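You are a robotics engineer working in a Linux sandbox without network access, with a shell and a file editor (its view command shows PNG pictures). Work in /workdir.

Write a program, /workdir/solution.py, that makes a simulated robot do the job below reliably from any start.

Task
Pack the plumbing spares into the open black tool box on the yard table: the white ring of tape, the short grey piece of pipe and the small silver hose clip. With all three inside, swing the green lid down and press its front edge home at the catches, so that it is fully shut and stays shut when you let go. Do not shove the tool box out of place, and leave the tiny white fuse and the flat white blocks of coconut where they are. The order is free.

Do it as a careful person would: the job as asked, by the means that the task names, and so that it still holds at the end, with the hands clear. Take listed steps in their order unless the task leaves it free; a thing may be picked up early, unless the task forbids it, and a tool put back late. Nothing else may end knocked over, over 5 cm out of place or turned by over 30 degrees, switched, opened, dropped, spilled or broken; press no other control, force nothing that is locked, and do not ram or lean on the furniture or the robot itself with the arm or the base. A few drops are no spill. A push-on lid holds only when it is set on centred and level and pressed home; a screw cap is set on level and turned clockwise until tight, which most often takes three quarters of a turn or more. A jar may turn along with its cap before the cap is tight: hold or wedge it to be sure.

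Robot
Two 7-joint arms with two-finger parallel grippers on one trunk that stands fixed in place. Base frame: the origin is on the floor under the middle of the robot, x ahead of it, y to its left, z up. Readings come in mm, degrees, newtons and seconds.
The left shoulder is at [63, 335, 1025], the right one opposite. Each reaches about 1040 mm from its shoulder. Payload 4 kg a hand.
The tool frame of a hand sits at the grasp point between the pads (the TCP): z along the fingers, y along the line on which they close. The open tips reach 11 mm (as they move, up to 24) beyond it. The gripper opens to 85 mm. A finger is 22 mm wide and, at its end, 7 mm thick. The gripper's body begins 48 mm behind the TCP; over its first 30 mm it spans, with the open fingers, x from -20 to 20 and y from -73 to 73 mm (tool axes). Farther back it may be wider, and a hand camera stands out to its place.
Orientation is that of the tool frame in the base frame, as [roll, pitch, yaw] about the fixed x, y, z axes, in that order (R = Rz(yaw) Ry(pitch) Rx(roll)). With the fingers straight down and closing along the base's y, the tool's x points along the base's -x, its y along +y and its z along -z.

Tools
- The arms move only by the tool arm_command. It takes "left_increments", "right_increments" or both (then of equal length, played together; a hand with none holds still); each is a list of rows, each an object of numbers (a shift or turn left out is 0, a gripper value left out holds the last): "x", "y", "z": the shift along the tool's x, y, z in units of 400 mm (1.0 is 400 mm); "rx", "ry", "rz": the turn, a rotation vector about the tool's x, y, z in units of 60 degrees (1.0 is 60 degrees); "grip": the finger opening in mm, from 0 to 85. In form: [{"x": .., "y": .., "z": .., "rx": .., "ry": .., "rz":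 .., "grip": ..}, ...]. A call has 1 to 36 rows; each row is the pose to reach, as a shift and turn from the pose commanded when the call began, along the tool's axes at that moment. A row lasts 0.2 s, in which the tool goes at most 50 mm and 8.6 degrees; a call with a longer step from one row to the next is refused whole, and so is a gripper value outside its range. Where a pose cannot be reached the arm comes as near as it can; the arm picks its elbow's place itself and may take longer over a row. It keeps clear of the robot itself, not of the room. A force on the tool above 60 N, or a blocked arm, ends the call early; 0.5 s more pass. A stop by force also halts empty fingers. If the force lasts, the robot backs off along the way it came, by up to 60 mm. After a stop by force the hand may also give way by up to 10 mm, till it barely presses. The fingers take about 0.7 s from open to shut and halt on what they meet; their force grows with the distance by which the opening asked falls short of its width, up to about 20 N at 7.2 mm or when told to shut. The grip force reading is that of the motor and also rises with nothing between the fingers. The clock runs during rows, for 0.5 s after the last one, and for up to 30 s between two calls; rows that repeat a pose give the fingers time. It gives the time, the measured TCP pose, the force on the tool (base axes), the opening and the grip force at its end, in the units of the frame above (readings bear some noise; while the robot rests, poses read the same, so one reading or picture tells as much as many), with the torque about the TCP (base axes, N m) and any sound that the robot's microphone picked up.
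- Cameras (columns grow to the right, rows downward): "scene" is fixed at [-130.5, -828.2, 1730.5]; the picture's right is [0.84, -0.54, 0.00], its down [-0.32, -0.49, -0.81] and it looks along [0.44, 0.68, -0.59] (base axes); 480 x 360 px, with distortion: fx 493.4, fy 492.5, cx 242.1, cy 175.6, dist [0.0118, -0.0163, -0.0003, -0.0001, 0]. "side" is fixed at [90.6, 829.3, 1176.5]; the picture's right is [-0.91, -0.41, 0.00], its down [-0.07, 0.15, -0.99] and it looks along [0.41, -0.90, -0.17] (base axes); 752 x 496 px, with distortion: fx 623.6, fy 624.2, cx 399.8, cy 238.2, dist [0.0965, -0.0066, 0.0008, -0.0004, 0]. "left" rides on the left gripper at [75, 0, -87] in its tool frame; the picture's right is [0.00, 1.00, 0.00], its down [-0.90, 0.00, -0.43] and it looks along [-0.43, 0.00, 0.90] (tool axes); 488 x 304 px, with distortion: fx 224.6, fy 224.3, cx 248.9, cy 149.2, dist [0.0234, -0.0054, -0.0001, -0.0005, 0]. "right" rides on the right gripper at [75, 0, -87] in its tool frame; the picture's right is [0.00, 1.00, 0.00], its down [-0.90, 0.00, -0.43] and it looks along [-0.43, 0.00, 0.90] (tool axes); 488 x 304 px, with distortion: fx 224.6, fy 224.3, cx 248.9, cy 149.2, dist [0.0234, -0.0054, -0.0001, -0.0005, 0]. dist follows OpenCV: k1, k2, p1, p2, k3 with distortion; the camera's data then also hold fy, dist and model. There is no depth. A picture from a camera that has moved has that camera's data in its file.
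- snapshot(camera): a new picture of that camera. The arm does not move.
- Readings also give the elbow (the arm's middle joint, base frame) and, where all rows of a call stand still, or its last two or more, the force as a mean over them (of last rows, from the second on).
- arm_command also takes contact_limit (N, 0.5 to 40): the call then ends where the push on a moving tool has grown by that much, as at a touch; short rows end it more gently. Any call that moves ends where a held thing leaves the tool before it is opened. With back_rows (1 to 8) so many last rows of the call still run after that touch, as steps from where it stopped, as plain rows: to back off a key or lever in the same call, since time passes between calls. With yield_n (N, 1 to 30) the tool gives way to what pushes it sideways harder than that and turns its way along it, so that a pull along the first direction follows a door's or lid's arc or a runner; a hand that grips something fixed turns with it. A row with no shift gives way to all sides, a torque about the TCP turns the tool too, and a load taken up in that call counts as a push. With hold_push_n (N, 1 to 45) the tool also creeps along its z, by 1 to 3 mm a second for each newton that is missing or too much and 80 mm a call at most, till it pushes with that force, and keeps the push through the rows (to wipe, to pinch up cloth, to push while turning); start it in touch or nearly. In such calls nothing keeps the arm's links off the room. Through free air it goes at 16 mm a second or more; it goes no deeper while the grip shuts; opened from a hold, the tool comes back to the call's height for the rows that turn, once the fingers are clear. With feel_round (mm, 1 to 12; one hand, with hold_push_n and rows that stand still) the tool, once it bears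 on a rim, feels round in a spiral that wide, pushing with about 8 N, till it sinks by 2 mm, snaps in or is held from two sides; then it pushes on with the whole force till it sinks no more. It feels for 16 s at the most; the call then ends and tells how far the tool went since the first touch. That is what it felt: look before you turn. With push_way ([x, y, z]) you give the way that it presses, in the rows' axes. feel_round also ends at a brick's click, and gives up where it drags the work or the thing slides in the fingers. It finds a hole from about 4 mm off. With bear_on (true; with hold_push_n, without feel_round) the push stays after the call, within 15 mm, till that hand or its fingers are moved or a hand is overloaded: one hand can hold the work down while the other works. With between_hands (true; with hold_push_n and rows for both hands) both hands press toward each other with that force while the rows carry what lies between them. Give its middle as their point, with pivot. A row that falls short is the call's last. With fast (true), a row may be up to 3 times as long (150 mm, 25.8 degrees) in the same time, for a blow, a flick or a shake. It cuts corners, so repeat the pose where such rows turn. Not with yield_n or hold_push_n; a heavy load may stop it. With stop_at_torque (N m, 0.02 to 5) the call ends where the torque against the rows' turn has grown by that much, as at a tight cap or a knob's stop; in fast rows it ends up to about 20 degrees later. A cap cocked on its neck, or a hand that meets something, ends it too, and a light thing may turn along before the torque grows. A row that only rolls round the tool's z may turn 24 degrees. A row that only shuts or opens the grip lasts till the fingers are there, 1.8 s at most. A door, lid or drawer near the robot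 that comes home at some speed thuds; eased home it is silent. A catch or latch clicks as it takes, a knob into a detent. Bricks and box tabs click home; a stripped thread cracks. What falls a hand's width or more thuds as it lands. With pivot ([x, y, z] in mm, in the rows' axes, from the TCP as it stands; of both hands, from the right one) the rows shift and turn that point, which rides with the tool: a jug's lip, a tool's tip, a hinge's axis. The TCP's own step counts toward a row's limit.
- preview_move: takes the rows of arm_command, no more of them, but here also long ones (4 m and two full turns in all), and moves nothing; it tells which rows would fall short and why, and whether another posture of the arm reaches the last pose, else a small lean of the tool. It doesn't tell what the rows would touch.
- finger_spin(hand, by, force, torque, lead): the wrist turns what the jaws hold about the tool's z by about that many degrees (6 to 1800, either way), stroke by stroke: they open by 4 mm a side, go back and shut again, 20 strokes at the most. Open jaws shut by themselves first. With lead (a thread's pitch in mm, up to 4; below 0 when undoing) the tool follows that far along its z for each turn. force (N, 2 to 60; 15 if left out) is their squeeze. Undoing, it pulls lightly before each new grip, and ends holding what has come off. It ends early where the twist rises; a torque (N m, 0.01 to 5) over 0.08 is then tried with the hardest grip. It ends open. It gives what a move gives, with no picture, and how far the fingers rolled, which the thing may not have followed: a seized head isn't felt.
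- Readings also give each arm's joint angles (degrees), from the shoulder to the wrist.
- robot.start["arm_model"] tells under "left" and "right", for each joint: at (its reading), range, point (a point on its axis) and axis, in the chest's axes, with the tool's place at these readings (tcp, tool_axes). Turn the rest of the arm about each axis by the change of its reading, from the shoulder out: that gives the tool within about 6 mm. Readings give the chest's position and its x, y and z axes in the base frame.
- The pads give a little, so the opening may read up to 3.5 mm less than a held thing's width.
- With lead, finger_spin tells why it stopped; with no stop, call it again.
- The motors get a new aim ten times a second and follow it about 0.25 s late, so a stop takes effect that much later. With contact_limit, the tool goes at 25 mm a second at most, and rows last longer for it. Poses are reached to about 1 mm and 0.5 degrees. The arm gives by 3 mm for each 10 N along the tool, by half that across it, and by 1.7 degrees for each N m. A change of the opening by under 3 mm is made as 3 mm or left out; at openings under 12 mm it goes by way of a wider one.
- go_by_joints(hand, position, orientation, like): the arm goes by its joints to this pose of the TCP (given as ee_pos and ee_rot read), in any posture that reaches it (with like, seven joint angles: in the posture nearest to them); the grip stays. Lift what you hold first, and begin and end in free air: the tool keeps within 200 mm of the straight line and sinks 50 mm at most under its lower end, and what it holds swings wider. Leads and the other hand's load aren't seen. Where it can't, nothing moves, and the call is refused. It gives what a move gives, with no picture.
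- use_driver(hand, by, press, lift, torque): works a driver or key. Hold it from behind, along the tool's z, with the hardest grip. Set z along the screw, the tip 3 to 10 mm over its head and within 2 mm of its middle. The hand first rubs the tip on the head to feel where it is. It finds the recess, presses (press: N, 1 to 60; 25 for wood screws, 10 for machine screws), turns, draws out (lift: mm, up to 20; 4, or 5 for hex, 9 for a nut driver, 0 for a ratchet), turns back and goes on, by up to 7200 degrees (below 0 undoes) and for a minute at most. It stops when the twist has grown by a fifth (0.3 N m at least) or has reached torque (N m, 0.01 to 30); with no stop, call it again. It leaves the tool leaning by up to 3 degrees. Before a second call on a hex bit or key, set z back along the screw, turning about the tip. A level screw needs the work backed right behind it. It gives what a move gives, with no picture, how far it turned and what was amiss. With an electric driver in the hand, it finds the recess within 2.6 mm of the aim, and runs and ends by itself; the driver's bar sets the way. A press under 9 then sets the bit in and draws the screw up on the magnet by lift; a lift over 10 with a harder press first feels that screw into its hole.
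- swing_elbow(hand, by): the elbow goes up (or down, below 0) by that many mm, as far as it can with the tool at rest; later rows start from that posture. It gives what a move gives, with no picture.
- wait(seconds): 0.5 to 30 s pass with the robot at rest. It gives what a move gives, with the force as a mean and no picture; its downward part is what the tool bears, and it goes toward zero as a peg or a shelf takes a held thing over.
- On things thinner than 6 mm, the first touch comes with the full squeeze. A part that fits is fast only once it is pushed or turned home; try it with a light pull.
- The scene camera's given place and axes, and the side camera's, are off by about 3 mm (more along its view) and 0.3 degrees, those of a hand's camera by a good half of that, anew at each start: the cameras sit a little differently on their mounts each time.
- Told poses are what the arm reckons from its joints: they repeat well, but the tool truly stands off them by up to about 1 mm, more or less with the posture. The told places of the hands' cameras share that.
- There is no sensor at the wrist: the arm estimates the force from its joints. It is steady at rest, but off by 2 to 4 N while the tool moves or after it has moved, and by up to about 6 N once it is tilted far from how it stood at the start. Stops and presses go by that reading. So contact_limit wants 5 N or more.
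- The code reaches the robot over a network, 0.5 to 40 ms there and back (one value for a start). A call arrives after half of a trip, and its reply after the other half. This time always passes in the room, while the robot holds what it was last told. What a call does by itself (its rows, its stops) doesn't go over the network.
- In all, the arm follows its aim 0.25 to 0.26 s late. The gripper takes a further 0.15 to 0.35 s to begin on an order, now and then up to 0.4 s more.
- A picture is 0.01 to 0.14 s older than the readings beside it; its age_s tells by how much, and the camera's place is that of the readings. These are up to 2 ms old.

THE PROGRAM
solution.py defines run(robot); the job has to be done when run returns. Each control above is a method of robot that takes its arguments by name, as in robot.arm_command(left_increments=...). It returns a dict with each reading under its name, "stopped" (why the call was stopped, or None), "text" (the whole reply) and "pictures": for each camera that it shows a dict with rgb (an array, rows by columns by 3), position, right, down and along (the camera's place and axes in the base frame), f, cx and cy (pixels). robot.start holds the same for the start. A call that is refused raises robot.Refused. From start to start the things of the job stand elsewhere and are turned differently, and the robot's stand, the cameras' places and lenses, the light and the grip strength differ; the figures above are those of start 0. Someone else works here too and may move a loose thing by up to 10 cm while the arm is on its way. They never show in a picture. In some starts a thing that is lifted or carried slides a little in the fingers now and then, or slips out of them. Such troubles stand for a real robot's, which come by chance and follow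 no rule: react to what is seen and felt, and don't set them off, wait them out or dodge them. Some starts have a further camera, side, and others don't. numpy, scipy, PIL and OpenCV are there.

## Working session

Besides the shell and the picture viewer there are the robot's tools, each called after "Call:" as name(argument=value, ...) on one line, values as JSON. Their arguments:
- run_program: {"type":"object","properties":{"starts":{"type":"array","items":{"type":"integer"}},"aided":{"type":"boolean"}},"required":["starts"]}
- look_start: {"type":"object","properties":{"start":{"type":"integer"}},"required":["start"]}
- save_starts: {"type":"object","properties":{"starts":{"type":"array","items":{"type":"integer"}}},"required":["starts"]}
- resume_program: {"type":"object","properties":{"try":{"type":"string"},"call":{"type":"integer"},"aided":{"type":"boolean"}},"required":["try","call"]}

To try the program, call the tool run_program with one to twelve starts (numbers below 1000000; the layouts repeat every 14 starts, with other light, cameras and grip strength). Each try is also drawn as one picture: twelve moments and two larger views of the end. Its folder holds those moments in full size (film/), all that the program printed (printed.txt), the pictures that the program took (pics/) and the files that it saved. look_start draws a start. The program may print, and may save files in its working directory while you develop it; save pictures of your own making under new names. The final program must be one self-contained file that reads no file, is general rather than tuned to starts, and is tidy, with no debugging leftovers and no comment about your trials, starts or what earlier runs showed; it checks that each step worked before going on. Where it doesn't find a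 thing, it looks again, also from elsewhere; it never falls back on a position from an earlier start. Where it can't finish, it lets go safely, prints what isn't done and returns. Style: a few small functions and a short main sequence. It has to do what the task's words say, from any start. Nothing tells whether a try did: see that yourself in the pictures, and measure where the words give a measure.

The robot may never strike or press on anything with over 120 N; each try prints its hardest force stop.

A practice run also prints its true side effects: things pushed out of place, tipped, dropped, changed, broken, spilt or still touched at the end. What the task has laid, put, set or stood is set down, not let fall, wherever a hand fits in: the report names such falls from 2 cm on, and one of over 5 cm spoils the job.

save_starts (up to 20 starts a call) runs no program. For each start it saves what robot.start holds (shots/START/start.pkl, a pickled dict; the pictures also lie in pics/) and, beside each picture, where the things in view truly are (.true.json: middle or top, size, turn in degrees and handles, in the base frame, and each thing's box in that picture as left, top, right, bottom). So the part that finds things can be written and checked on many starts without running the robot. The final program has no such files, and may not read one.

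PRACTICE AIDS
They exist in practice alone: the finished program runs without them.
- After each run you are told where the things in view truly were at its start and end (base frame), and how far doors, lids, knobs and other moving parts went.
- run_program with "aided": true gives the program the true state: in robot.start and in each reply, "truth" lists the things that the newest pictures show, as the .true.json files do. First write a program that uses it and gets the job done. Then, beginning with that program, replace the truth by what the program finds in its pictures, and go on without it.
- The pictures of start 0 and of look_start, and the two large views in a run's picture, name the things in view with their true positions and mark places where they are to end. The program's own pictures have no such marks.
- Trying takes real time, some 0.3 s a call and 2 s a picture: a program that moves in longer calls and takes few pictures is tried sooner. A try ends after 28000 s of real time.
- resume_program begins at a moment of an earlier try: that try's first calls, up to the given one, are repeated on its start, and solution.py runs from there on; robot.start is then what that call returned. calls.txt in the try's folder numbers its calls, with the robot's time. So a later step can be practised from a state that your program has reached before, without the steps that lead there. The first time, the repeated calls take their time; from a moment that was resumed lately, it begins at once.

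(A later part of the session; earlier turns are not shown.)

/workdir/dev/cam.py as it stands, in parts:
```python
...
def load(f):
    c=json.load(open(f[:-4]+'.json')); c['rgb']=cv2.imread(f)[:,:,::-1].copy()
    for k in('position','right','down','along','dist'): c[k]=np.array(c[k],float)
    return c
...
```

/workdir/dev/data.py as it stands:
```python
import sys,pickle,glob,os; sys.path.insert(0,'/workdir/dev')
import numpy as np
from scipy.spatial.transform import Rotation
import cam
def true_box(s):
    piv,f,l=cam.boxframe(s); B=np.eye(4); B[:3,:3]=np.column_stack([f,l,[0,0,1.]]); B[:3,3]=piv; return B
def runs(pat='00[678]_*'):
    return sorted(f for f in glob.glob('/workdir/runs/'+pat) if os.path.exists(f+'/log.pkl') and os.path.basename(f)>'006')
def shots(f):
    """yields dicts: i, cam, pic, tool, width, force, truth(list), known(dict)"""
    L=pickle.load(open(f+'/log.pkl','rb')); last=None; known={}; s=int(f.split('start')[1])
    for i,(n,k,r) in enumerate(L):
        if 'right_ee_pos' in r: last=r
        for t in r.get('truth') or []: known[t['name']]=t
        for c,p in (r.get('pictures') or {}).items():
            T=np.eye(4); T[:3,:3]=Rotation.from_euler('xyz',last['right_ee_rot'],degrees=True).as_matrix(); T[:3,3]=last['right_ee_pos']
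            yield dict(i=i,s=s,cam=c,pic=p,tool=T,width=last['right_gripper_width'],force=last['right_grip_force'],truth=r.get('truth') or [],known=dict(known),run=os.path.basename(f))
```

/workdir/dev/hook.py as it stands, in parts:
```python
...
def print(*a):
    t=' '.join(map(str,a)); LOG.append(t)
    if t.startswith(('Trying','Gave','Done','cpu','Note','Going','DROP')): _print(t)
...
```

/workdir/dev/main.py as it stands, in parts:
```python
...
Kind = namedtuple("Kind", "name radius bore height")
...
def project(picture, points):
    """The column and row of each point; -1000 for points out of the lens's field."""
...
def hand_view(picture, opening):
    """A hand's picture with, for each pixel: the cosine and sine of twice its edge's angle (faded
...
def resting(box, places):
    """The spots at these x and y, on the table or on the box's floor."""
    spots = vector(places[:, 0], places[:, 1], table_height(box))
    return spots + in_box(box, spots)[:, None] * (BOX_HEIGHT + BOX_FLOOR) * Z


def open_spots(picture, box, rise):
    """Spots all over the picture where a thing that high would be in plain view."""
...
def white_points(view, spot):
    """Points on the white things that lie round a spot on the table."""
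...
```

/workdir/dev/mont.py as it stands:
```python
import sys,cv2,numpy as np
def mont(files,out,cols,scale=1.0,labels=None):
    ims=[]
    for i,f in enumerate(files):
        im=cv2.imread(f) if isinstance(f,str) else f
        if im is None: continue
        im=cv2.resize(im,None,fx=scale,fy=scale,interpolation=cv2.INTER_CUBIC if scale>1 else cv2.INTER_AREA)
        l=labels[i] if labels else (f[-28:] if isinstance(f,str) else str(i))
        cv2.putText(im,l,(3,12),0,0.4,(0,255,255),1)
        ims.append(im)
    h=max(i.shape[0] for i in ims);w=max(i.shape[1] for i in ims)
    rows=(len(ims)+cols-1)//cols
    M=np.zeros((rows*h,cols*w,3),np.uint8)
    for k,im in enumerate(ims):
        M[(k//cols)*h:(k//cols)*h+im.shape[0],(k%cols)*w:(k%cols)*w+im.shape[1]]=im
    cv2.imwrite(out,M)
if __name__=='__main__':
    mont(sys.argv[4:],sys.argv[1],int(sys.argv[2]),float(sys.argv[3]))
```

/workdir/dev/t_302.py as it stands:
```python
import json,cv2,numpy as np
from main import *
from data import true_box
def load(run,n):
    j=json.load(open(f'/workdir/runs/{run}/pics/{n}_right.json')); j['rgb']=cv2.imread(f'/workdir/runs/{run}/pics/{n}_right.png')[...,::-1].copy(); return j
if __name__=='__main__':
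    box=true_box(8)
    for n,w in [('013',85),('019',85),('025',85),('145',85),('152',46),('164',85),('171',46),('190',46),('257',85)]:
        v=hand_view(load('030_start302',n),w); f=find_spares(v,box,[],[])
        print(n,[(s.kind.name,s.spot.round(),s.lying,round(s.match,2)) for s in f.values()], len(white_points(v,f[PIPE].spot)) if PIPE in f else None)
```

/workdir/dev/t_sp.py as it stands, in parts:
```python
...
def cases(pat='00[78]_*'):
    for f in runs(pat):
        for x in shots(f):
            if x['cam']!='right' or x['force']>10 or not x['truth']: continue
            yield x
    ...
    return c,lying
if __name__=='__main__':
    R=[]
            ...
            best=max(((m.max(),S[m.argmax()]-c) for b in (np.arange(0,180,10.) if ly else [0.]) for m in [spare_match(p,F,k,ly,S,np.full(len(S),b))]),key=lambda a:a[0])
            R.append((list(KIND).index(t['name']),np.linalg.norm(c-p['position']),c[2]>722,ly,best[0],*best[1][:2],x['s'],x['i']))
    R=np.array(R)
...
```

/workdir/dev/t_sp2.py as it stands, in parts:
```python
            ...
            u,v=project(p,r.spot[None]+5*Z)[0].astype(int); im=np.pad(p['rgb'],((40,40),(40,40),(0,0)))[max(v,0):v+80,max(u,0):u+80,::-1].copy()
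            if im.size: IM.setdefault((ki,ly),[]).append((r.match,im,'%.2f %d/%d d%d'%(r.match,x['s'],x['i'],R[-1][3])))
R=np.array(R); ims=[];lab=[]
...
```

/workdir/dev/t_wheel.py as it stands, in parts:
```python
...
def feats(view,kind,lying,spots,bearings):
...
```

Call:
run_program(starts=[1,3,6,9], aided=true)

```text
start 1: the program ran to its end; ended at 180 s after 122 calls; force stops 0; side effects: none; picture: runs/032_start1/film.png
truly, at the start (base frame, mm): tape roll middle [461.0, -158.0, 726.0], turned -93.0 degrees; tool box middle [688.0, 30.0, 781.0], turned -90.0 degrees; pipe socket middle [553.0, -78.0, 735.0], turned -21.0 degrees; hose clip middle [389.0, -46.0, 724.0], turned 21.0 degrees; tool box lid middle [862.0, 30.0, 937.0], turned to 105.0 degrees (shut 0.0, open 105.0); coconut piece middle [418.0, 150.0, 728.0], turned -167.0 degrees; coconut piece middle [418.0, 80.0, 728.0], turned 167.0 degrees
truly, at the end (base frame, mm): tape roll middle [461.0, -158.0, 726.0], turned -93.0 degrees; tool box middle [688.0, 30.0, 781.0], turned -90.0 degrees; pipe socket middle [553.0, -78.0, 735.0], turned -21.0 degrees; hose clip middle [715.0, 22.0, 736.0], turned -149.0 degrees; tool box lid middle [862.0, 30.0, 937.0], turned to 105.0 degrees (shut 0.0, open 105.0); coconut piece middle [498.0, 80.0, 728.0], turned -164.0 degrees; coconut piece middle [498.0, 150.0, 728.0], turned -173.0 degrees; coconut piece middle [418.0, 80.0, 728.0], turned 167.0 degrees; coconut piece middle [418.0, 150.0, 728.0], turned -167.0 degrees
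truly, parts that move: tool box lid turns from 0 (shut) to 105 (open) degrees: 105 at the start, 105 to 105 on the way, 105 at the end
Note clip {'centre': [445.0, -85.0, 732.0], 'size': [28.0, 21.0, 9.0], 'yaw': 179.0, 'tilt': 90}
Note width 9.0
Note clip {'centre': [715.0, 22.0, 736.0], 'size': [28.0, 21.0, 9.0], 'yaw': -149.0, 'tilt': 90}
cpu 38 s, robot 180 s

start 3: the program ran to its end; ended at 281 s after 152 calls; force stops 0; side effects: none; picture: runs/032_start3/film.png
truly, at the start (base frame, mm): tape roll middle [504.0, -54.0, 726.0], turned -162.0 degrees; tool box middle [746.0, 71.0, 781.0], turned 83.0 degrees; pipe socket middle [448.0, 34.0, 735.0], turned 4.0 degrees; hose clip middle [560.0, 72.0, 724.0], turned 129.0 degrees; tool box lid middle [573.0, 91.0, 937.0], turned to 105.0 degrees (shut 0.0, open 105.0)
truly, at the end (base frame, mm): tape roll middle [504.0, -54.0, 726.0], turned -162.0 degrees; tool box middle [746.0, 71.0, 781.0], turned 83.0 degrees; pipe socket middle [448.0, 34.0, 735.0], turned 4.0 degrees; hose clip middle [472.0, 17.0, 732.0], turned 64.0 degrees; tool box lid middle [573.0, 91.0, 937.0], turned to 105.0 degrees (shut 0.0, open 105.0); coconut piece middle [480.0, 146.0, 728.0], turned -164.0 degrees; coconut piece middle [480.0, 216.0, 728.0], turned -173.0 degrees; coconut piece middle [400.0, 146.0, 728.0], turned 167.0 degrees; coconut piece middle [400.0, 216.0, 728.0], turned -167.0 degrees; cartridge fuse middle [370.0, 316.0, 725.0], turned 180.0 degrees; grating roller middle [605.0, 400.0, 905.0], turned to 0.0 degrees (shut 0.0, open 360.0); coconut bowl middle [588.0, 400.0, 768.0], turned 180.0 degrees; grater switch middle [531.0, 545.0, 806.0], turned to -0.0 degrees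 (shut 0.0, open 50.0)
truly, parts that move: tool box lid turns from 0 (shut) to 105 (open) degrees: 105 at the start, 105 to 105 on the way, 105 at the end; grating roller turns from 0 (shut) to 360 (open) degrees: 0 at the start, 0 to 0 on the way, 0 at the end; grater switch turns from 0 (shut) to 50 (open) degrees: -0 at the start, -0 to -0 on the way, -0 at the end
Trying again: the hand does not fit or reach there.
Trying again: the hose clip is no longer under the fingers.
Note clip {'centre': [555.0, 184.0, 732.0], 'size': [28.0, 21.0, 9.0], 'yaw': 71.0, 'tilt': 90}
Note width 8.8
Trying again: the arm was stopped on its way: stopped (right hand): the held thing left the tool; the commanded pose is now the measured one.
Note clip {'centre': [472.0, 17.0, 732.0], 'size': [28.0, 21.0, 9.0], 'yaw': 64.0, 'tilt': 90}
cpu 85 s, robot 281 s

start 6: the program ran to its end; ended at 175 s after 120 calls; force stops 0; side effects: none; picture: runs/032_start6/film.png
truly, at the start (base frame, mm): tape roll middle [387.0, 59.0, 726.0], turned -70.0 degrees; tool box middle [645.0, 132.0, 781.0], turned -93.0 degrees; pipe socket middle [363.0, 141.0, 735.0], turned 87.0 degrees; hose clip middle [455.0, 90.0, 724.0], turned -151.0 degrees; tool box lid middle [819.0, 122.0, 937.0], turned to 105.0 degrees (shut 0.0, open 105.0); grating roller middle [605.0, 500.0, 905.0], turned to 0.0 degrees (shut 0.0, open 360.0); coconut piece middle [400.0, 210.0, 728.0], turned 167.0 degrees; coconut piece middle [400.0, 280.0, 728.0], turned -167.0 degrees; coconut piece middle [480.0, 210.0, 728.0], turned -164.0 degrees
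truly, at the end (base frame, mm): tape roll middle [387.0, 59.0, 726.0], turned -70.0 degrees; tool box middle [645.0, 132.0, 781.0], turned -93.0 degrees; pipe socket middle [363.0, 141.0, 735.0], turned 87.0 degrees; hose clip middle [632.0, 116.0, 735.0], turned 94.0 degrees; tool box lid middle [819.0, 122.0, 937.0], turned to 105.0 degrees (shut 0.0, open 105.0); coconut piece middle [480.0, 210.0, 728.0], turned -164.0 degrees; coconut piece middle [480.0, 280.0, 728.0], turned -173.0 degrees; coconut piece middle [400.0, 210.0, 728.0], turned 167.0 degrees; coconut piece middle [400.0, 280.0, 728.0], turned -167.0 degrees; grating roller middle [605.0, 500.0, 905.0], turned to 0.0 degrees (shut 0.0, open 360.0); cartridge fuse middle [370.0, 380.0, 725.0], turned -180.0 degrees; coconut bowl middle [588.0, 500.0, 768.0], turned -180.0 degrees
truly, parts that move: tool box lid turns from 0 (shut) to 105 (open) degrees: 105 at the start, 105 to 105 on the way, 105 at the end; grating roller turns from 0 (shut) to 360 (open) degrees: 0 at the start, 0 to 0 on the way, 0 at the end
Note clip {'centre': [426.0, 117.0, 732.0], 'size': [28.0, 21.0, 9.0], 'yaw': -161.0, 'tilt': 90}
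Note width 8.7
Note clip {'centre': [632.0, 116.0, 735.0], 'size': [28.0, 21.0, 9.0], 'yaw': 94.0, 'tilt': 90}
cpu 38 s, robot 175 s

start 9: the program ran to its end; ended at 279 s after 166 calls; force stops 0; side effects: none; picture: runs/032_start9/film.png
truly, at the start (base frame, mm): tape roll middle [338.0, -59.0, 726.0], turned -151.0 degrees; tool box middle [757.0, 178.0, 781.0], turned 80.0 degrees; pipe socket middle [333.0, 21.0, 735.0], turned 111.0 degrees; hose clip middle [335.0, 99.0, 724.0], turned -21.0 degrees; tool box lid middle [586.0, 209.0, 937.0], turned to 105.0 degrees (shut 0.0, open 105.0)
truly, at the end (base frame, mm): tape roll middle [338.0, -59.0, 726.0], turned -151.0 degrees; tool box middle [757.0, 178.0, 781.0], turned 80.0 degrees; pipe socket middle [333.0, 21.0, 735.0], turned 111.0 degrees; hose clip middle [763.0, 182.0, 738.0], turned -53.0 degrees; tool box lid middle [586.0, 209.0, 937.0], turned to 105.0 degrees (shut 0.0, open 105.0); coconut piece middle [511.0, 180.0, 728.0], turned -164.0 degrees; coconut piece middle [511.0, 250.0, 728.0], turned -173.0 degrees; coconut piece middle [431.0, 180.0, 728.0], turned 167.0 degrees; coconut piece middle [431.0, 250.0, 728.0], turned -167.0 degrees
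truly, parts that move: tool box lid turns from 0 (shut) to 105 (open) degrees: 105 at the start, 105 to 105 on the way, 105 at the end; grater switch turns from 0 (shut) to 50 (open) degrees: -0 at the start, -0 to -0 on the way, -0 at the end
Note clip {'centre': [546.0, 107.0, 734.0], 'size': [28.0, 21.0, 9.0], 'yaw': -4.0, 'tilt': 90}
Note width 21.3
Note clip {'centre': [763.0, 182.0, 738.0], 'size': [28.0, 21.0, 9.0], 'yaw': -53.0, 'tilt': 90}
cpu 75 s, robot 279 s
```

Call:
run_program(starts=[11,12,13,14,26,38], aided=true)

```text
start 11: the program ran to its end; ended at 181 s after 82 calls; force stops 0; side effects: none; picture: runs/033_start11/film.png
truly, at the start (base frame, mm): tape roll middle [438.0, -82.0, 726.0], turned 175.0 degrees; tool box middle [637.0, 64.0, 781.0], turned -103.0 degrees; pipe socket middle [374.0, -36.0, 735.0], turned 102.0 degrees; hose clip middle [383.0, 16.0, 724.0], turned -137.0 degrees; tool box lid middle [807.0, 25.0, 937.0], turned to 105.0 degrees (shut 0.0, open 105.0); grating roller middle [605.0, 450.0, 905.0], turned to 0.0 degrees (shut 0.0, open 360.0); coconut piece middle [419.0, 200.0, 728.0], turned -173.0 degrees; coconut piece middle [339.0, 200.0, 728.0], turned -167.0 degrees
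truly, at the end (base frame, mm): tape roll middle [438.0, -82.0, 726.0], turned 175.0 degrees; tool box middle [637.0, 64.0, 781.0], turned -103.0 degrees; pipe socket middle [374.0, -36.0, 735.0], turned 102.0 degrees; hose clip middle [412.0, 64.0, 724.0], turned -139.0 degrees; tool box lid middle [807.0, 25.0, 937.0], turned to 105.0 degrees (shut 0.0, open 105.0); coconut piece middle [339.0, 130.0, 728.0], turned 167.0 degrees; coconut piece middle [339.0, 200.0, 728.0], turned -167.0 degrees; coconut piece middle [419.0, 131.0, 728.0], turned -165.0 degrees; coconut piece middle [419.0, 200.0, 728.0], turned -173.0 degrees; cartridge fuse middle [309.0, 300.0, 725.0], turned 180.0 degrees; grating roller middle [605.0, 450.0, 905.0], turned to 0.0 degrees (shut 0.0, open 360.0); coconut bowl middle [588.0, 450.0, 768.0], turned 180.0 degrees
truly, parts that move: tool box lid turns from 0 (shut) to 105 (open) degrees: 105 at the start, 105 to 105 on the way, 105 at the end; grating roller turns from 0 (shut) to 360 (open) degrees: 0 at the start, 0 to 0 on the way, 0 at the end
Note clip {'centre': [368.0, 63.0, 724.0], 'size': [28.0, 21.0, 9.0], 'yaw': -115.0, 'tilt': 0}
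Trying again: the fingers missed the hose clip.
Trying again: the fingers missed the hose clip.
cpu 51 s, robot 181 s

start 12: the program ran to its end; ended at 171 s after 115 calls; force stops 0; side effects: none; picture: runs/033_start12/film.png
truly, at the start (base frame, mm): tape roll middle [357.0, 164.0, 726.0], turned 40.0 degrees; tool box middle [684.0, 143.0, 781.0], turned -90.0 degrees; pipe socket middle [476.0, -3.0, 735.0], turned -156.0 degrees; hose clip middle [468.0, 130.0, 724.0], turned -52.0 degrees; tool box lid middle [859.0, 142.0, 937.0], turned to 105.0 degrees (shut 0.0, open 105.0); grating roller middle [605.0, 500.0, 905.0], turned to 0.0 degrees (shut 0.0, open 360.0); coconut piece middle [400.0, 238.0, 728.0], turned 167.0 degrees; coconut piece middle [400.0, 308.0, 728.0], turned -167.0 degrees
truly, at the end (base frame, mm): tape roll middle [357.0, 164.0, 726.0], turned 40.0 degrees; tool box middle [684.0, 143.0, 781.0], turned -90.0 degrees; pipe socket middle [476.0, -3.0, 735.0], turned -156.0 degrees; hose clip middle [509.0, 67.0, 732.0], turned 109.0 degrees; tool box lid middle [859.0, 142.0, 937.0], turned to 105.0 degrees (shut 0.0, open 105.0); coconut piece middle [400.0, 238.0, 728.0], turned 167.0 degrees; coconut piece middle [480.0, 238.0, 728.0], turned -164.0 degrees; coconut piece middle [400.0, 308.0, 728.0], turned -167.0 degrees; coconut piece middle [480.0, 308.0, 728.0], turned -173.0 degrees; cartridge fuse middle [370.0, 408.0, 725.0], turned 180.0 degrees; grating roller middle [605.0, 500.0, 905.0], turned to 0.0 degrees (shut 0.0, open 360.0); coconut bowl middle [588.0, 500.0, 768.0], turned 180.0 degrees
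truly, parts that move: tool box lid turns from 0 (shut) to 105 (open) degrees: 105 at the start, 105 to 105 on the way, 105 at the end; grating roller turns from 0 (shut) to 360 (open) degrees: 0 at the start, 0 to 0 on the way, 0 at the end
Note clip {'centre': [450.0, 101.0, 731.0], 'size': [28.0, 21.0, 9.0], 'yaw': 124.0, 'tilt': 90}
Note width 9.2
Trying again: the arm was stopped on its way: stopped (right hand): the held thing left the tool; the commanded pose is now the measured one.
Note clip {'centre': [509.0, 67.0, 732.0], 'size': [28.0, 21.0, 9.0], 'yaw': 109.0, 'tilt': 90}
cpu 39 s, robot 171 s

start 13: the program ran to its end; ended at 241 s after 140 calls; force stops 0; side effects: none; picture: runs/033_start13/film.png
truly, at the start (base frame, mm): tape roll middle [409.0, -66.0, 726.0], turned 26.0 degrees; tool box middle [670.0, 193.0, 781.0], turned -90.0 degrees; pipe socket middle [505.0, 137.0, 735.0], turned 21.0 degrees; hose clip middle [454.0, 143.0, 724.0], turned -116.0 degrees; tool box lid middle [844.0, 193.0, 937.0], turned to 105.0 degrees (shut 0.0, open 105.0)
truly, at the end (base frame, mm): tape roll middle [409.0, -66.0, 726.0], turned 26.0 degrees; tool box middle [670.0, 193.0, 781.0], turned -90.0 degrees; pipe socket middle [506.0, 137.0, 735.0], turned 20.0 degrees; hose clip middle [693.0, 149.0, 735.0], turned 6.0 degrees; tool box lid middle [844.0, 193.0, 937.0], turned to 105.0 degrees (shut 0.0, open 105.0); coconut piece middle [480.0, 243.0, 728.0], turned -164.0 degrees; coconut piece middle [480.0, 313.0, 728.0], turned -173.0 degrees; coconut piece middle [400.0, 243.0, 728.0], turned 167.0 degrees; coconut piece middle [400.0, 313.0, 728.0], turned -167.0 degrees; coconut bowl middle [588.0, 500.0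, 768.0], turned -180.0 degrees; cartridge fuse middle [370.0, 413.0, 725.0], turned -180.0 degrees
truly, parts that move: tool box lid turns from 0 (shut) to 105 (open) degrees: 105 at the start, 105 to 105 on the way, 105 at the end; grating roller turns from 0 (shut) to 360 (open) degrees: 0 at the start, 0 to 0 on the way, 0 at the end
Trying again: the arm was stopped on its way: stopped (right hand): the held thing left the tool; the commanded pose is now the measured one.
Note clip {'centre': [448.0, 95.0, 732.0], 'size': [28.0, 21.0, 9.0], 'yaw': -92.0, 'tilt': 90}
Note width 8.8
Note clip {'centre': [693.0, 149.0, 735.0], 'size': [28.0, 21.0, 9.0], 'yaw': 6.0, 'tilt': 90}
cpu 53 s, robot 240 s

start 14: the program ran to its end; ended at 201 s after 124 calls; force stops 0; side effects: none; picture: runs/033_start14/film.png
truly, at the start (base frame, mm): tape roll middle [324.0, -81.0, 726.0], turned -134.0 degrees; tool box middle [670.0, 20.0, 781.0], turned 91.0 degrees; pipe socket middle [456.0, 35.0, 735.0], turned -138.0 degrees; hose clip middle [459.0, -18.0, 724.0], turned -2.0 degrees; tool box lid middle [496.0, 17.0, 937.0], turned to 105.0 degrees (shut 0.0, open 105.0)
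truly, at the end (base frame, mm): tape roll middle [324.0, -81.0, 726.0], turned -134.0 degrees; tool box middle [670.0, 20.0, 781.0], turned 91.0 degrees; pipe socket middle [378.0, 35.0, 735.0], turned -140.0 degrees; hose clip middle [700.0, -42.0, 738.0], turned 3.0 degrees; tool box lid middle [496.0, 17.0, 937.0], turned to 105.0 degrees (shut 0.0, open 105.0); coconut piece middle [480.0, 100.0, 728.0], turned -164.0 degrees; coconut piece middle [480.0, 170.0, 728.0], turned -173.0 degrees; coconut piece middle [400.0, 100.0, 728.0], turned 167.0 degrees; coconut piece middle [400.0, 170.0, 728.0], turned -167.0 degrees; cartridge fuse middle [370.0, 270.0, 725.0], turned 180.0 degrees
truly, parts that move: tool box lid turns from 0 (shut) to 105 (open) degrees: 105 at the start, 105 to 105 on the way, 105 at the end
Note clip {'centre': [408.0, -83.0, 734.0], 'size': [28.0, 21.0, 9.0], 'yaw': -114.0, 'tilt': 90}
Note width 9.4
Note clip {'centre': [700.0, -42.0, 738.0], 'size': [28.0, 21.0, 9.0], 'yaw': 3.0, 'tilt': 90}
cpu 47 s, robot 201 s

start 26: the program ran to its end; ended at 294 s after 172 calls; force stops 0; side effects: none; picture: runs/033_start26/film.png
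truly, at the start (base frame, mm): tape roll middle [357.0, 164.0, 726.0], turned 40.0 degrees; tool box middle [684.0, 143.0, 781.0], turned -90.0 degrees; pipe socket middle [476.0, -3.0, 735.0], turned -156.0 degrees; hose clip middle [468.0, 130.0, 724.0], turned -52.0 degrees; tool box lid middle [859.0, 142.0, 937.0], turned to 105.0 degrees (shut 0.0, open 105.0)
truly, at the end (base frame, mm): tape roll middle [357.0, 164.0, 726.0], turned 40.0 degrees; tool box middle [684.0, 143.0, 781.0], turned -90.0 degrees; pipe socket middle [476.0, -3.0, 735.0], turned -156.0 degrees; hose clip middle [536.0, 12.0, 732.0], turned 122.0 degrees; tool box lid middle [859.0, 142.0, 937.0], turned to 105.0 degrees (shut 0.0, open 105.0); coconut piece middle [480.0, 238.0, 728.0], turned -164.0 degrees; coconut piece middle [400.0, 238.0, 728.0], turned 167.0 degrees; coconut piece middle [480.0, 308.0, 728.0], turned -173.0 degrees; coconut piece middle [400.0, 308.0, 728.0], turned -167.0 degrees; cartridge fuse middle [370.0, 408.0, 725.0], turned 180.0 degrees; grating roller middle [605.0, 500.0, 905.0], turned to 0.0 degrees (shut 0.0, open 360.0); coconut bowl middle [588.0, 500.0, 768.0], turned 180.0 degrees
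truly, parts that move: tool box lid turns from 0 (shut) to 105 (open) degrees: 105 at the start, 105 to 105 on the way, 105 at the end; grating roller turns from 0 (shut) to 360 (open) degrees: 0 at the start, 0 to 0 on the way, 0 at the end
Note clip {'centre': [432.0, 109.0, 724.0], 'size': [28.0, 21.0, 9.0], 'yaw': 61.0, 'tilt': 0}
Trying again: the arm was stopped on its way: stopped (right hand): the held thing left the tool; the commanded pose is now the measured one.
Note clip {'centre': [445.0, 135.0, 734.0], 'size': [28.0, 21.0, 9.0], 'yaw': 126.0, 'tilt': 90}
Note width 9.2
Trying again: the arm was stopped on its way: stopped (right hand): the held thing left the tool; the commanded pose is now the measured one.
Note clip {'centre': [536.0, 12.0, 732.0], 'size': [28.0, 21.0, 9.0], 'yaw': 122.0, 'tilt': 90}
cpu 73 s, robot 294 s

start 38: the program ran to its end; ended at 206 s after 128 calls; force stops 0; side effects: none; picture: runs/033_start38/film.png
truly, at the start (base frame, mm): tape roll middle [559.0, 46.0, 726.0], turned -23.0 degrees; tool box middle [720.0, 202.0, 781.0], turned -90.0 degrees; pipe socket middle [499.0, 13.0, 735.0], turned 84.0 degrees; hose clip middle [495.0, -39.0, 724.0], turned -17.0 degrees; tool box lid middle [895.0, 202.0, 937.0], turned to 105.0 degrees (shut 0.0, open 105.0); coconut piece middle [450.0, 252.0, 728.0], turned 167.0 degrees
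truly, at the end (base frame, mm): tape roll middle [559.0, 46.0, 726.0], turned -23.0 degrees; tool box middle [720.0, 202.0, 781.0], turned -90.0 degrees; pipe socket middle [499.0, 13.0, 735.0], turned 84.0 degrees; hose clip middle [714.0, 156.0, 735.0], turned 52.0 degrees; tool box lid middle [895.0, 202.0, 937.0], turned to 105.0 degrees (shut 0.0, open 105.0); coconut piece middle [530.0, 252.0, 728.0], turned -164.0 degrees; coconut piece middle [530.0, 322.0, 728.0], turned -173.0 degrees; coconut piece middle [450.0, 252.0, 728.0], turned 167.0 degrees; coconut piece middle [450.0, 322.0, 728.0], turned -167.0 degrees; grating roller middle [655.0, 500.0, 905.0], turned to 0.0 degrees (shut 0.0, open 360.0); coconut bowl middle [638.0, 500.0, 768.0], turned 180.0 degrees
truly, parts that move: tool box lid turns from 0 (shut) to 105 (open) degrees: 105 at the start, 105 to 105 on the way, 105 at the end; grating roller turns from 0 (shut) to 360 (open) degrees: 0 at the start, 0 to 0 on the way, 0 at the end; grater switch turns from 0 (shut) to 50 (open) degrees: -0 at the start, -0 to -0 on the way, -0 at the end
Note clip {'centre': [456.0, 177.0, 732.0], 'size': [28.0, 21.0, 9.0], 'yaw': 141.0, 'tilt': 90}
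Note width 9.3
Note clip {'centre': [714.0, 156.0, 735.0], 'size': [28.0, 21.0, 9.0], 'yaw': 52.0, 'tilt': 90}
cpu 39 s, robot 206 s
```

```bash
cd /workdir/dev; cat > t_wdata.py <<'E'
from t_sp import *
def wheels(pat='03[23]_*'):
    for x in cases(pat):
        t=[t for t in x['truth'] if t['name']=='hose clip']
        if not t or not 45<t[0]['tilt']<135 or t[0]['centre'][2]>745: continue
        t=t[0]; box=true_box(x['s']%14); c=resting(box,np.array(t['centre'],float)[None])[0]; u,w=project(x['pic'],c[None]+10*Z)[0]
        if 20<u<468 and 15<w<240: x.update(c=c,t=t,box=box,uv=(int(u),int(w)),d=np.linalg.norm(c-x['pic']['position'])); yield x
if __name__=='__main__':
    ims=[]
    for x in wheels():
        u,w=x['uv']; r=30 if x['d']>170 else 45; im=cv2.resize(np.pad(x['pic']['rgb'],((r,r),(r,r),(0,0)))[w:w+2*r,u:u+2*r,::-1],(120,120),interpolation=cv2.INTER_CUBIC); cv2.putText(im,'%d/%d d%d'%(x['s'],x['i'],x['d']),(2,11),0,0.38,(0,255,255),1); ims.append(im)
    print(len(ims)); ims+=[ims[0]*0]*(-len(ims)%13)
    cv2.imwrite('/workdir/view/wheels.png',np.vstack([np.hstack(ims[i:i+13]) for i in range(0,len(ims),13)]))
E
OMP_NUM_THREADS=1 python t_wdata.py
```

```text
125
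```

View /workdir/view/wheels.png

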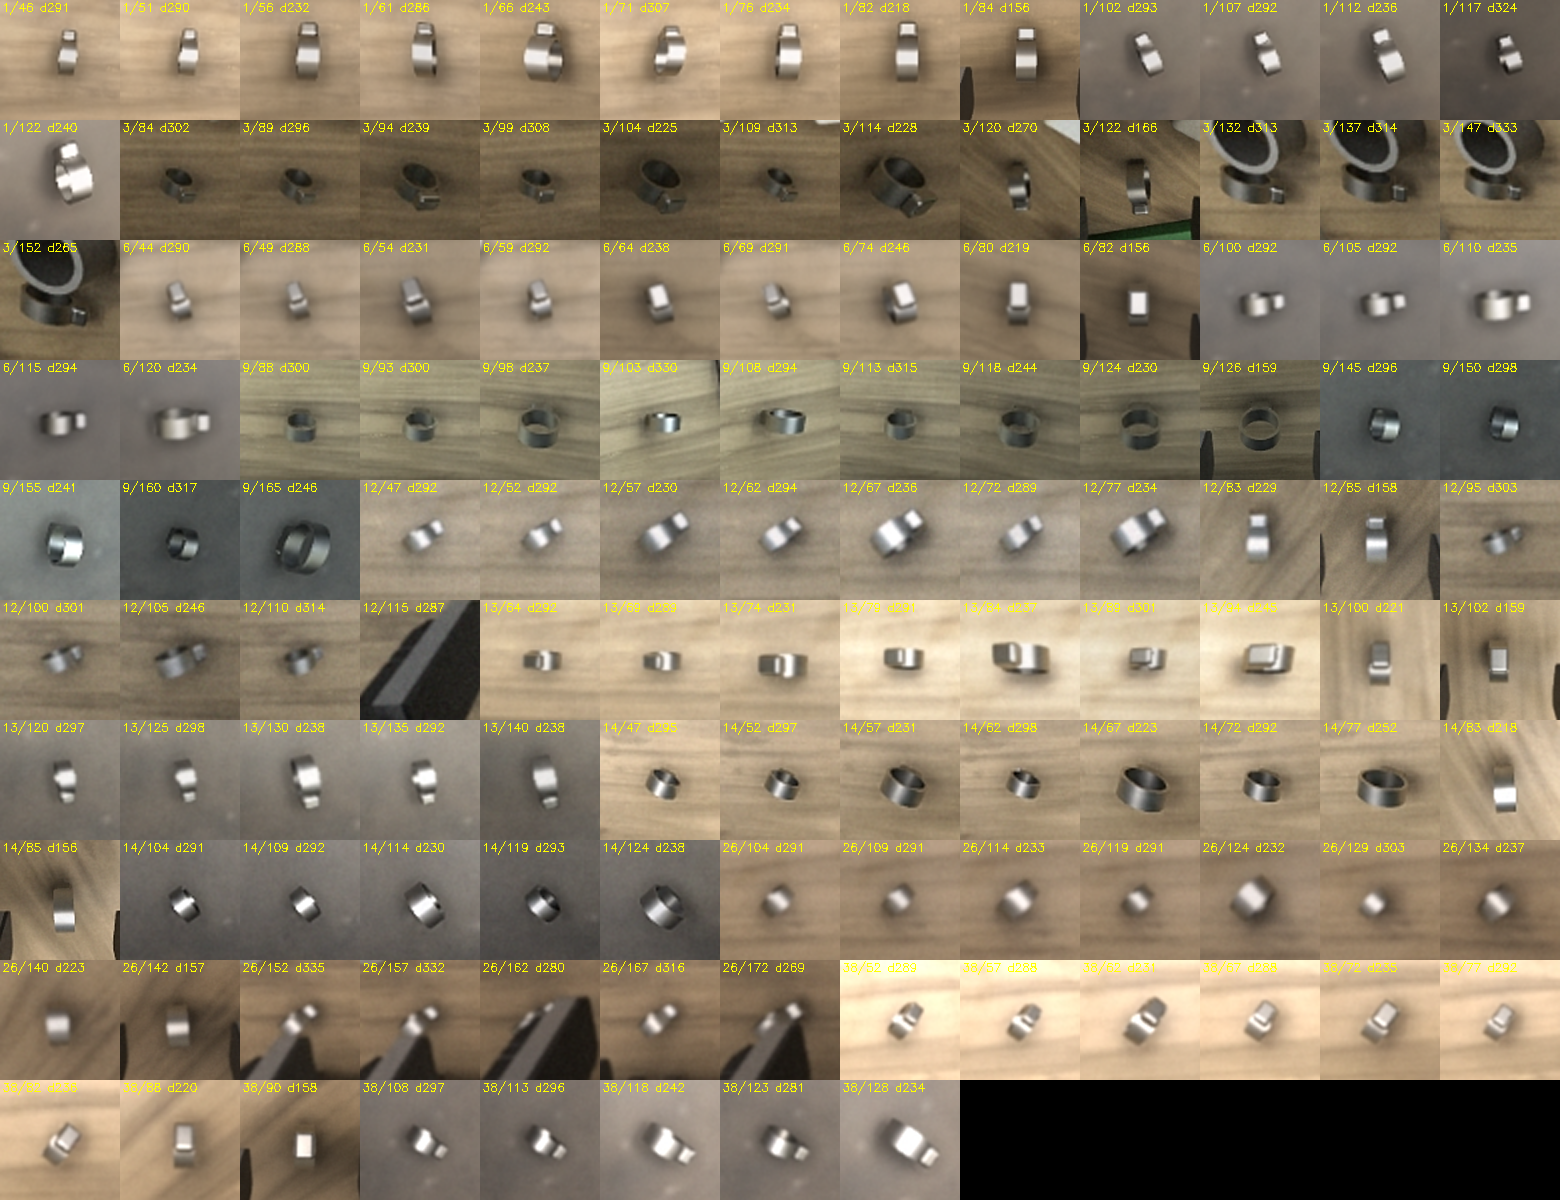

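```bash
cd /workdir/dev; cat > t_wheel3.py <<'E'
from t_wdata import *
from t_wheel import feats
import pickle
X_=[x for x in wheels() if (x['s'],x['i']) not in[(12,115),(26,162),(26,152),(26,157),(26,172)]]
for x in X_: x['v']=hand_view(x['pic'],x['width'])
g=np.mgrid[-6:6.1:1.2,-6:6.1:1.2,0:180:10].reshape(3,-1).T
res={}
for r,b,h in [(10.5,9.5,10),(12,11,10),(13,12,10),(12,11,11)][int(sys.argv[1])::2]:
    K=Kind('x',r,b,h); out=[]
    for x in X_:
        F=feats(x['v'],K,1,x['c']+g*(1,1,0),g[:,2]); s=F[:,0]-0.7*F[:,1]; i=np.argmax(s)
        out.append((x['s'],x['c'][2]>722,s[i],np.hypot(*g[i,:2]),abs((g[i,2]-x['t']['yaw'])%180-90),*F[i,2:5]))
    o=np.array(out); print(K[1:],'all',np.percentile(o[:,2],(5,25,50)))
    if r==12 and h==10 or r==13:
      for s in np.unique(o[:,0]):
        for bx in(0,1):
            a=o[(o[:,0]==s)&(o[:,1]==bx)]
            if len(a): print('  ',int(s),'box' if bx else 'tab',len(a),'score',np.percentile(a[:,2],(0,50,100)),'err %.1f'%a[:,3].max(),'ang',np.percentile(a[:,4],(50,100)),'br',a[:,5].min().round(2),a[:,5].max().round(2),'bl',a[:,6].min().round(2),a[:,6].max().round(2),'core %.2f'%a[:,7].max())
E
(OMP_NUM_THREADS=1 python t_wheel3.py 0 >/tmp/a.txt 2>&1 & OMP_NUM_THREADS=1 python t_wheel3.py 1 > /tmp/b.txt 2>&1; wait); cat /tmp/a.txt /tmp/b.txt
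```

```text
(10.5, 9.5, 10) all [0.34 0.41 0.46]
(13, 12, 10) all [0.29 0.35 0.44]
   1 tab 9 score [0.35 0.47 0.63] err 6.5 ang [ 1. 11.] br -0.28 0.2 bl 0.07 0.19 core 0.90
   1 box 5 score [0.44 0.49 0.54] err 6.1 ang [1. 1.] br 0.18 0.35 bl 0.06 0.1 core 0.89
   3 tab 13 score [0.42 0.5  0.68] err 7.7 ang [ 6. 11.] br -0.35 -0.04 bl 0.06 0.16 core 0.57
   6 tab 9 score [0.28 0.36 0.5 ] err 3.6 ang [ 9. 11.] br -0.4 0.05 bl 0.04 0.17 core 1.02
   6 box 5 score [0.35 0.37 0.45] err 2.7 ang [6. 6.] br -0.03 0.23 bl -0.02 0.01 core 0.63
   9 tab 9 score [0.29 0.42 0.52] err 7.0 ang [76. 86.] br -0.38 -0.18 bl 0.05 0.12 core 0.49
   9 box 5 score [0.53 0.55 0.55] err 3.4 ang [37. 43.] br -0.39 -0.19 bl -0.01 0.01 core 0.66
   12 tab 13 score [0.32 0.5  0.58] err 6.1 ang [ 4. 11.] br -0.25 0.28 bl 0.11 0.22 core 0.77
   13 tab 9 score [0.39 0.49 0.56] err 4.9 ang [ 8. 12.] br -0.59 -0.22 bl -0.02 0.1 core 0.28
   13 box 5 score [0.28 0.33 0.42] err 3.4 ang [16. 56.] br -0.05 0.29 bl 0.02 0.05 core 0.81
   14 tab 9 score [0.43 0.5  0.58] err 4.9 ang [14. 14.] br -0.41 -0.07 bl 0.02 0.18 core 0.41
   14 box 5 score [0.29 0.35 0.41] err 6.1 ang [37. 63.] br -0.36 -0.01 bl 0.01 0.01 core 0.96
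   26 tab 10 score [0.27 0.31 0.47] err 8.5 ang [74. 86.] br -0.28 0.18 bl 0.02 0.18 core 0.87
   38 tab 9 score [0.29 0.39 0.54] err 7.0 ang [ 1. 11.] br -0.39 0.25 bl 0.02 0.17 core 0.95
   38 box 5 score [0.34 0.35 0.4 ] err 6.0 ang [58. 82.] br -0.1 0.02 bl 0.0 0.06 core 0.82
(12, 11, 10) all [0.32 0.37 0.44]
   1 tab 9 score [0.32 0.43 0.62] err 6.5 ang [1. 9.] br -0.42 0.25 bl 0.03 0.21 core 0.91
   1 box 5 score [0.41 0.52 0.63] err 6.1 ang [1. 1.] br 0.21 0.54 bl 0.07 0.13 core 0.90
   3 tab 13 score [0.33 0.5  0.65] err 8.5 ang [1. 9.] br -0.4 -0.09 bl 0.07 0.18 core 0.62
   6 tab 9 score [0.32 0.4  0.55] err 3.6 ang [ 9. 11.] br -0.38 0.15 bl 0.07 0.19 core 1.02
   6 box 5 score [0.36 0.4  0.44] err 3.6 ang [6. 6.] br 0.21 0.42 bl 0.0 0.02 core 0.64
   9 tab 9 score [0.34 0.4  0.47] err 6.1 ang [84. 86.] br -0.38 -0.12 bl 0.06 0.18 core 0.52
   9 box 5 score [0.54 0.56 0.58] err 2.7 ang [37. 37.] br -0.44 -0.23 bl -0.0 0.02 core 0.76
   12 tab 13 score [0.35 0.41 0.61] err 6.5 ang [4. 6.] br -0.27 0.35 bl 0.06 0.24 core 0.81
   13 tab 9 score [0.44 0.52 0.58] err 2.7 ang [2. 8.] br -0.62 -0.17 bl 0.02 0.11 core 0.33
   13 box 5 score [0.33 0.35 0.4 ] err 6.1 ang [86. 86.] br -0.11 0.39 bl 0.01 0.07 core 0.82
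   14 tab 9 score [0.5  0.51 0.59] err 5.4 ang [ 4. 14.] br -0.55 0.14 bl 0.06 0.24 core 0.65
   14 box 5 score [0.33 0.36 0.52] err 2.7 ang [37. 83.] br -0.35 -0.15 bl 0.01 0.04 core 0.93
   26 tab 10 score [0.28 0.33 0.55] err 2.7 ang [84. 86.] br -0.28 0.27 bl 0.02 0.21 core 0.91
   38 tab 9 score [0.31 0.42 0.55] err 7.0 ang [ 1. 11.] br -0.36 0.34 bl 0.05 0.2 core 0.98
   38 box 5 score [0.35 0.38 0.41] err 6.5 ang [58. 88.] br -0.1 0.34 bl 0.0 0.08 core 0.75
(12, 11, 11) all [0.35 0.39 0.46]
```

```bash
cd /workdir/dev; cat > t_wheel4.py <<'E'
from t_wdata import *
from t_wheel import feats
import pickle
K=Kind('x',10.5,9.5,10); part=int(sys.argv[1]); out=[]
def white_area(v,c):
    w=white_points(v,c); w=w[:len(w)//2]; return (np.linalg.norm((w-c)[:,:2],axis=-1)<26).sum()
for n,x in enumerate(cases('03[23]_*')):
    p=x['pic']
    if n%2!=part or x['width']<80 or p['position'][2]>1060: continue
    box=true_box(x['s']%14); v=hand_view(p,85); S=open_spots(p,box,10)
    if not len(S): continue
    T={t['name']:t for t in x['truth']}
    F=np.stack([np.concatenate([feats(v,K,1,s,np.full(len(s),b)) for s in np.array_split(S,len(S)//2000+1)]) for b in range(0,180,20)]); sc=np.nan_to_num(F[...,0]-0.7*F[...,1]); b=sc.argmax(0); sc=sc.max(0)
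    for k in range(10):
        i=sc.argmax(); c=S[i]; g=np.mgrid[-3:3.1:1.5,-3:3.1:1.5,-14:15:7].reshape(3,-1).T; P=resting(box,c+g*(1,1,0)); f=feats(v,K,1,P,g[:,2]+20*b[i]); j=np.argmax(f[:,0]-0.7*f[:,1])
        d={(t['name']+('W' if t['name']=='hose clip' and 45<t['tilt']<135 else '')):np.linalg.norm((P[j]-t['centre'])[:2]) for t in sorted(x['truth'],key=lambda t:-np.linalg.norm((P[j]-t['centre'])[:2])) if t['name'] in('hose clip','cartridge fuse','coconut piece','tape roll','pipe socket')}
        near=min(d,key=d.get) if d and min(d.values())<45 else 'other'
        if near=='hose clipW' and d[near]>9: near='nearW'
        u,w=project(p,P[j][None]+10*Z)[0].astype(int)
        out.append(dict(s=x['s'],i=x['i'],near=near,f=f[j],c=P[j],white=white_area(v,P[j]),d=np.linalg.norm(P[j]-p['position']),crop=np.pad(p['rgb'],((30,30),(30,30),(0,0)))[w:w+60,u:u+60,::-1].copy()))
        sc[np.linalg.norm(S-c,axis=-1)<22]=-1
pickle.dump(out,open('/tmp/neg%d.pkl'%part,'wb'))
E
time (OMP_NUM_THREADS=1 python t_wheel4.py 0 >/tmp/a.txt 2>&1 & OMP_NUM_THREADS=1 python t_wheel4.py 1 > /tmp/b.txt 2>&1; wait); cat /tmp/a.txt /tmp/b.txt
cat > t_wheel5.py <<'E'
import pickle,numpy as np
np.set_printoptions(precision=2,suppress=True,linewidth=200)
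R=pickle.load(open('/tmp/neg0.pkl','rb'))+pickle.load(open('/tmp/neg1.pkl','rb'))
for near in sorted({r['near'] for r in R}):
    for bx in(0,1):
        a=np.array([[r['f'][0]-0.7*r['f'][1],*r['f'][2:],r['white']] for r in R if r['near']==near and (r['c'][2]>722)==bx])
        if len(a): print(near,bx,len(a),*[n+str(np.percentile(a[:,k],(0,10,50,90,100))) for k,n in enumerate(('score','br','bl','core','white'))])
E
python t_wheel5.py
```

```text
cartridge fuse 0 29 score[0.32 0.38 0.54 0.73 0.81] br[-0.32 -0.25  0.29  0.66  0.79] bl[-0.01 -0.    0.13  0.23  0.33] core[-0.33 -0.24  0.61  0.82  0.86] white[ 0.   0.   8.  11.2 14. ]
coconut piece 0 83 score[0.23 0.25 0.36 0.6  0.79] br[-0.16 -0.11  0.    0.63  0.75] bl[-0.14 -0.02  0.    0.16  0.23] core[-9.   -9.   -0.05  0.66  0.83] white[ 0.   1.2 36.  67.  73. ]
hose clip 0 12 score[0.34 0.4  0.43 0.57 0.62] br[-0.32 -0.29 -0.23 -0.14 -0.08] bl[0.   0.02 0.06 0.09 0.12] core[-0.27 -0.2  -0.11  0.26  0.3 ] white[0.  0.  1.  2.8 3. ]
hose clipW 0 44 score[0.33 0.41 0.5  0.61 0.73] br[-0.51 -0.46 -0.28  0.1   0.4 ] bl[0.   0.07 0.13 0.2  0.23] core[-0.27 -0.12  0.18  0.54  0.68] white[0.  0.  0.  4.7 6. ]
hose clipW 1 29 score[0.3  0.36 0.45 0.55 0.57] br[-0.24 -0.15  0.1   0.48  0.55] bl[-0.01  0.01  0.03  0.09  0.12] core[0.33 0.57 0.71 0.86 0.94] white[0. 0. 0. 6. 9.]
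nearW 0 17 score[0.27 0.31 0.5  0.7  0.83] br[-0.84 -0.16  0.    0.09  0.19] bl[-0.02 -0.    0.    0.12  0.19] core[-9.   -9.   -9.    0.16  0.42] white[0.  0.  0.  2.4 4. ]
nearW 1 11 score[0.1  0.11 0.13 0.16 0.52] br[-0.01 -0.01  0.01  0.07  0.41] bl[-0.01 -0.01 -0.    0.    0.09] core[0.01 0.01 0.06 0.38 0.52] white[0. 0. 0. 6. 7.]
other 0 813 score[0.13 0.3  0.47 0.67 0.84] br[-0.71 -0.14  0.    0.07  0.38] bl[-0.43 -0.06  0.    0.03  0.43] core[-9.   -9.   -4.97  0.17  0.81] white[ 0.  0.  0.  7. 69.]
other 1 197 score[0.07 0.1  0.15 0.3  0.72] br[-0.27 -0.05  0.    0.16  0.33] bl[-0.03 -0.    0.    0.01  0.03] core[-9.   -9.    0.05  0.28  0.57] white[0. 0. 0. 0. 1.]
pipe socket 0 120 score[0.29 0.38 0.69 0.74 0.87] br[-1.03 -0.89 -0.7   0.    0.17] bl[-0.06 -0.03  0.03  0.12  0.19] core[-9.   -9.   -0.71 -0.26  0.07] white[0. 0. 0. 0. 1.]
tape roll 0 85 score[0.16 0.34 0.54 0.77 0.84] br[-0.96 -0.87 -0.63  0.    0.12] bl[-0.31 -0.27 -0.15  0.    0.03] core[-9.   -9.   -0.64 -0.    0.16] white[ 0.   0.  64.  84.2 88. ]
real	1m0.404s
user	1m53.721s
sys	0m0.490s
```

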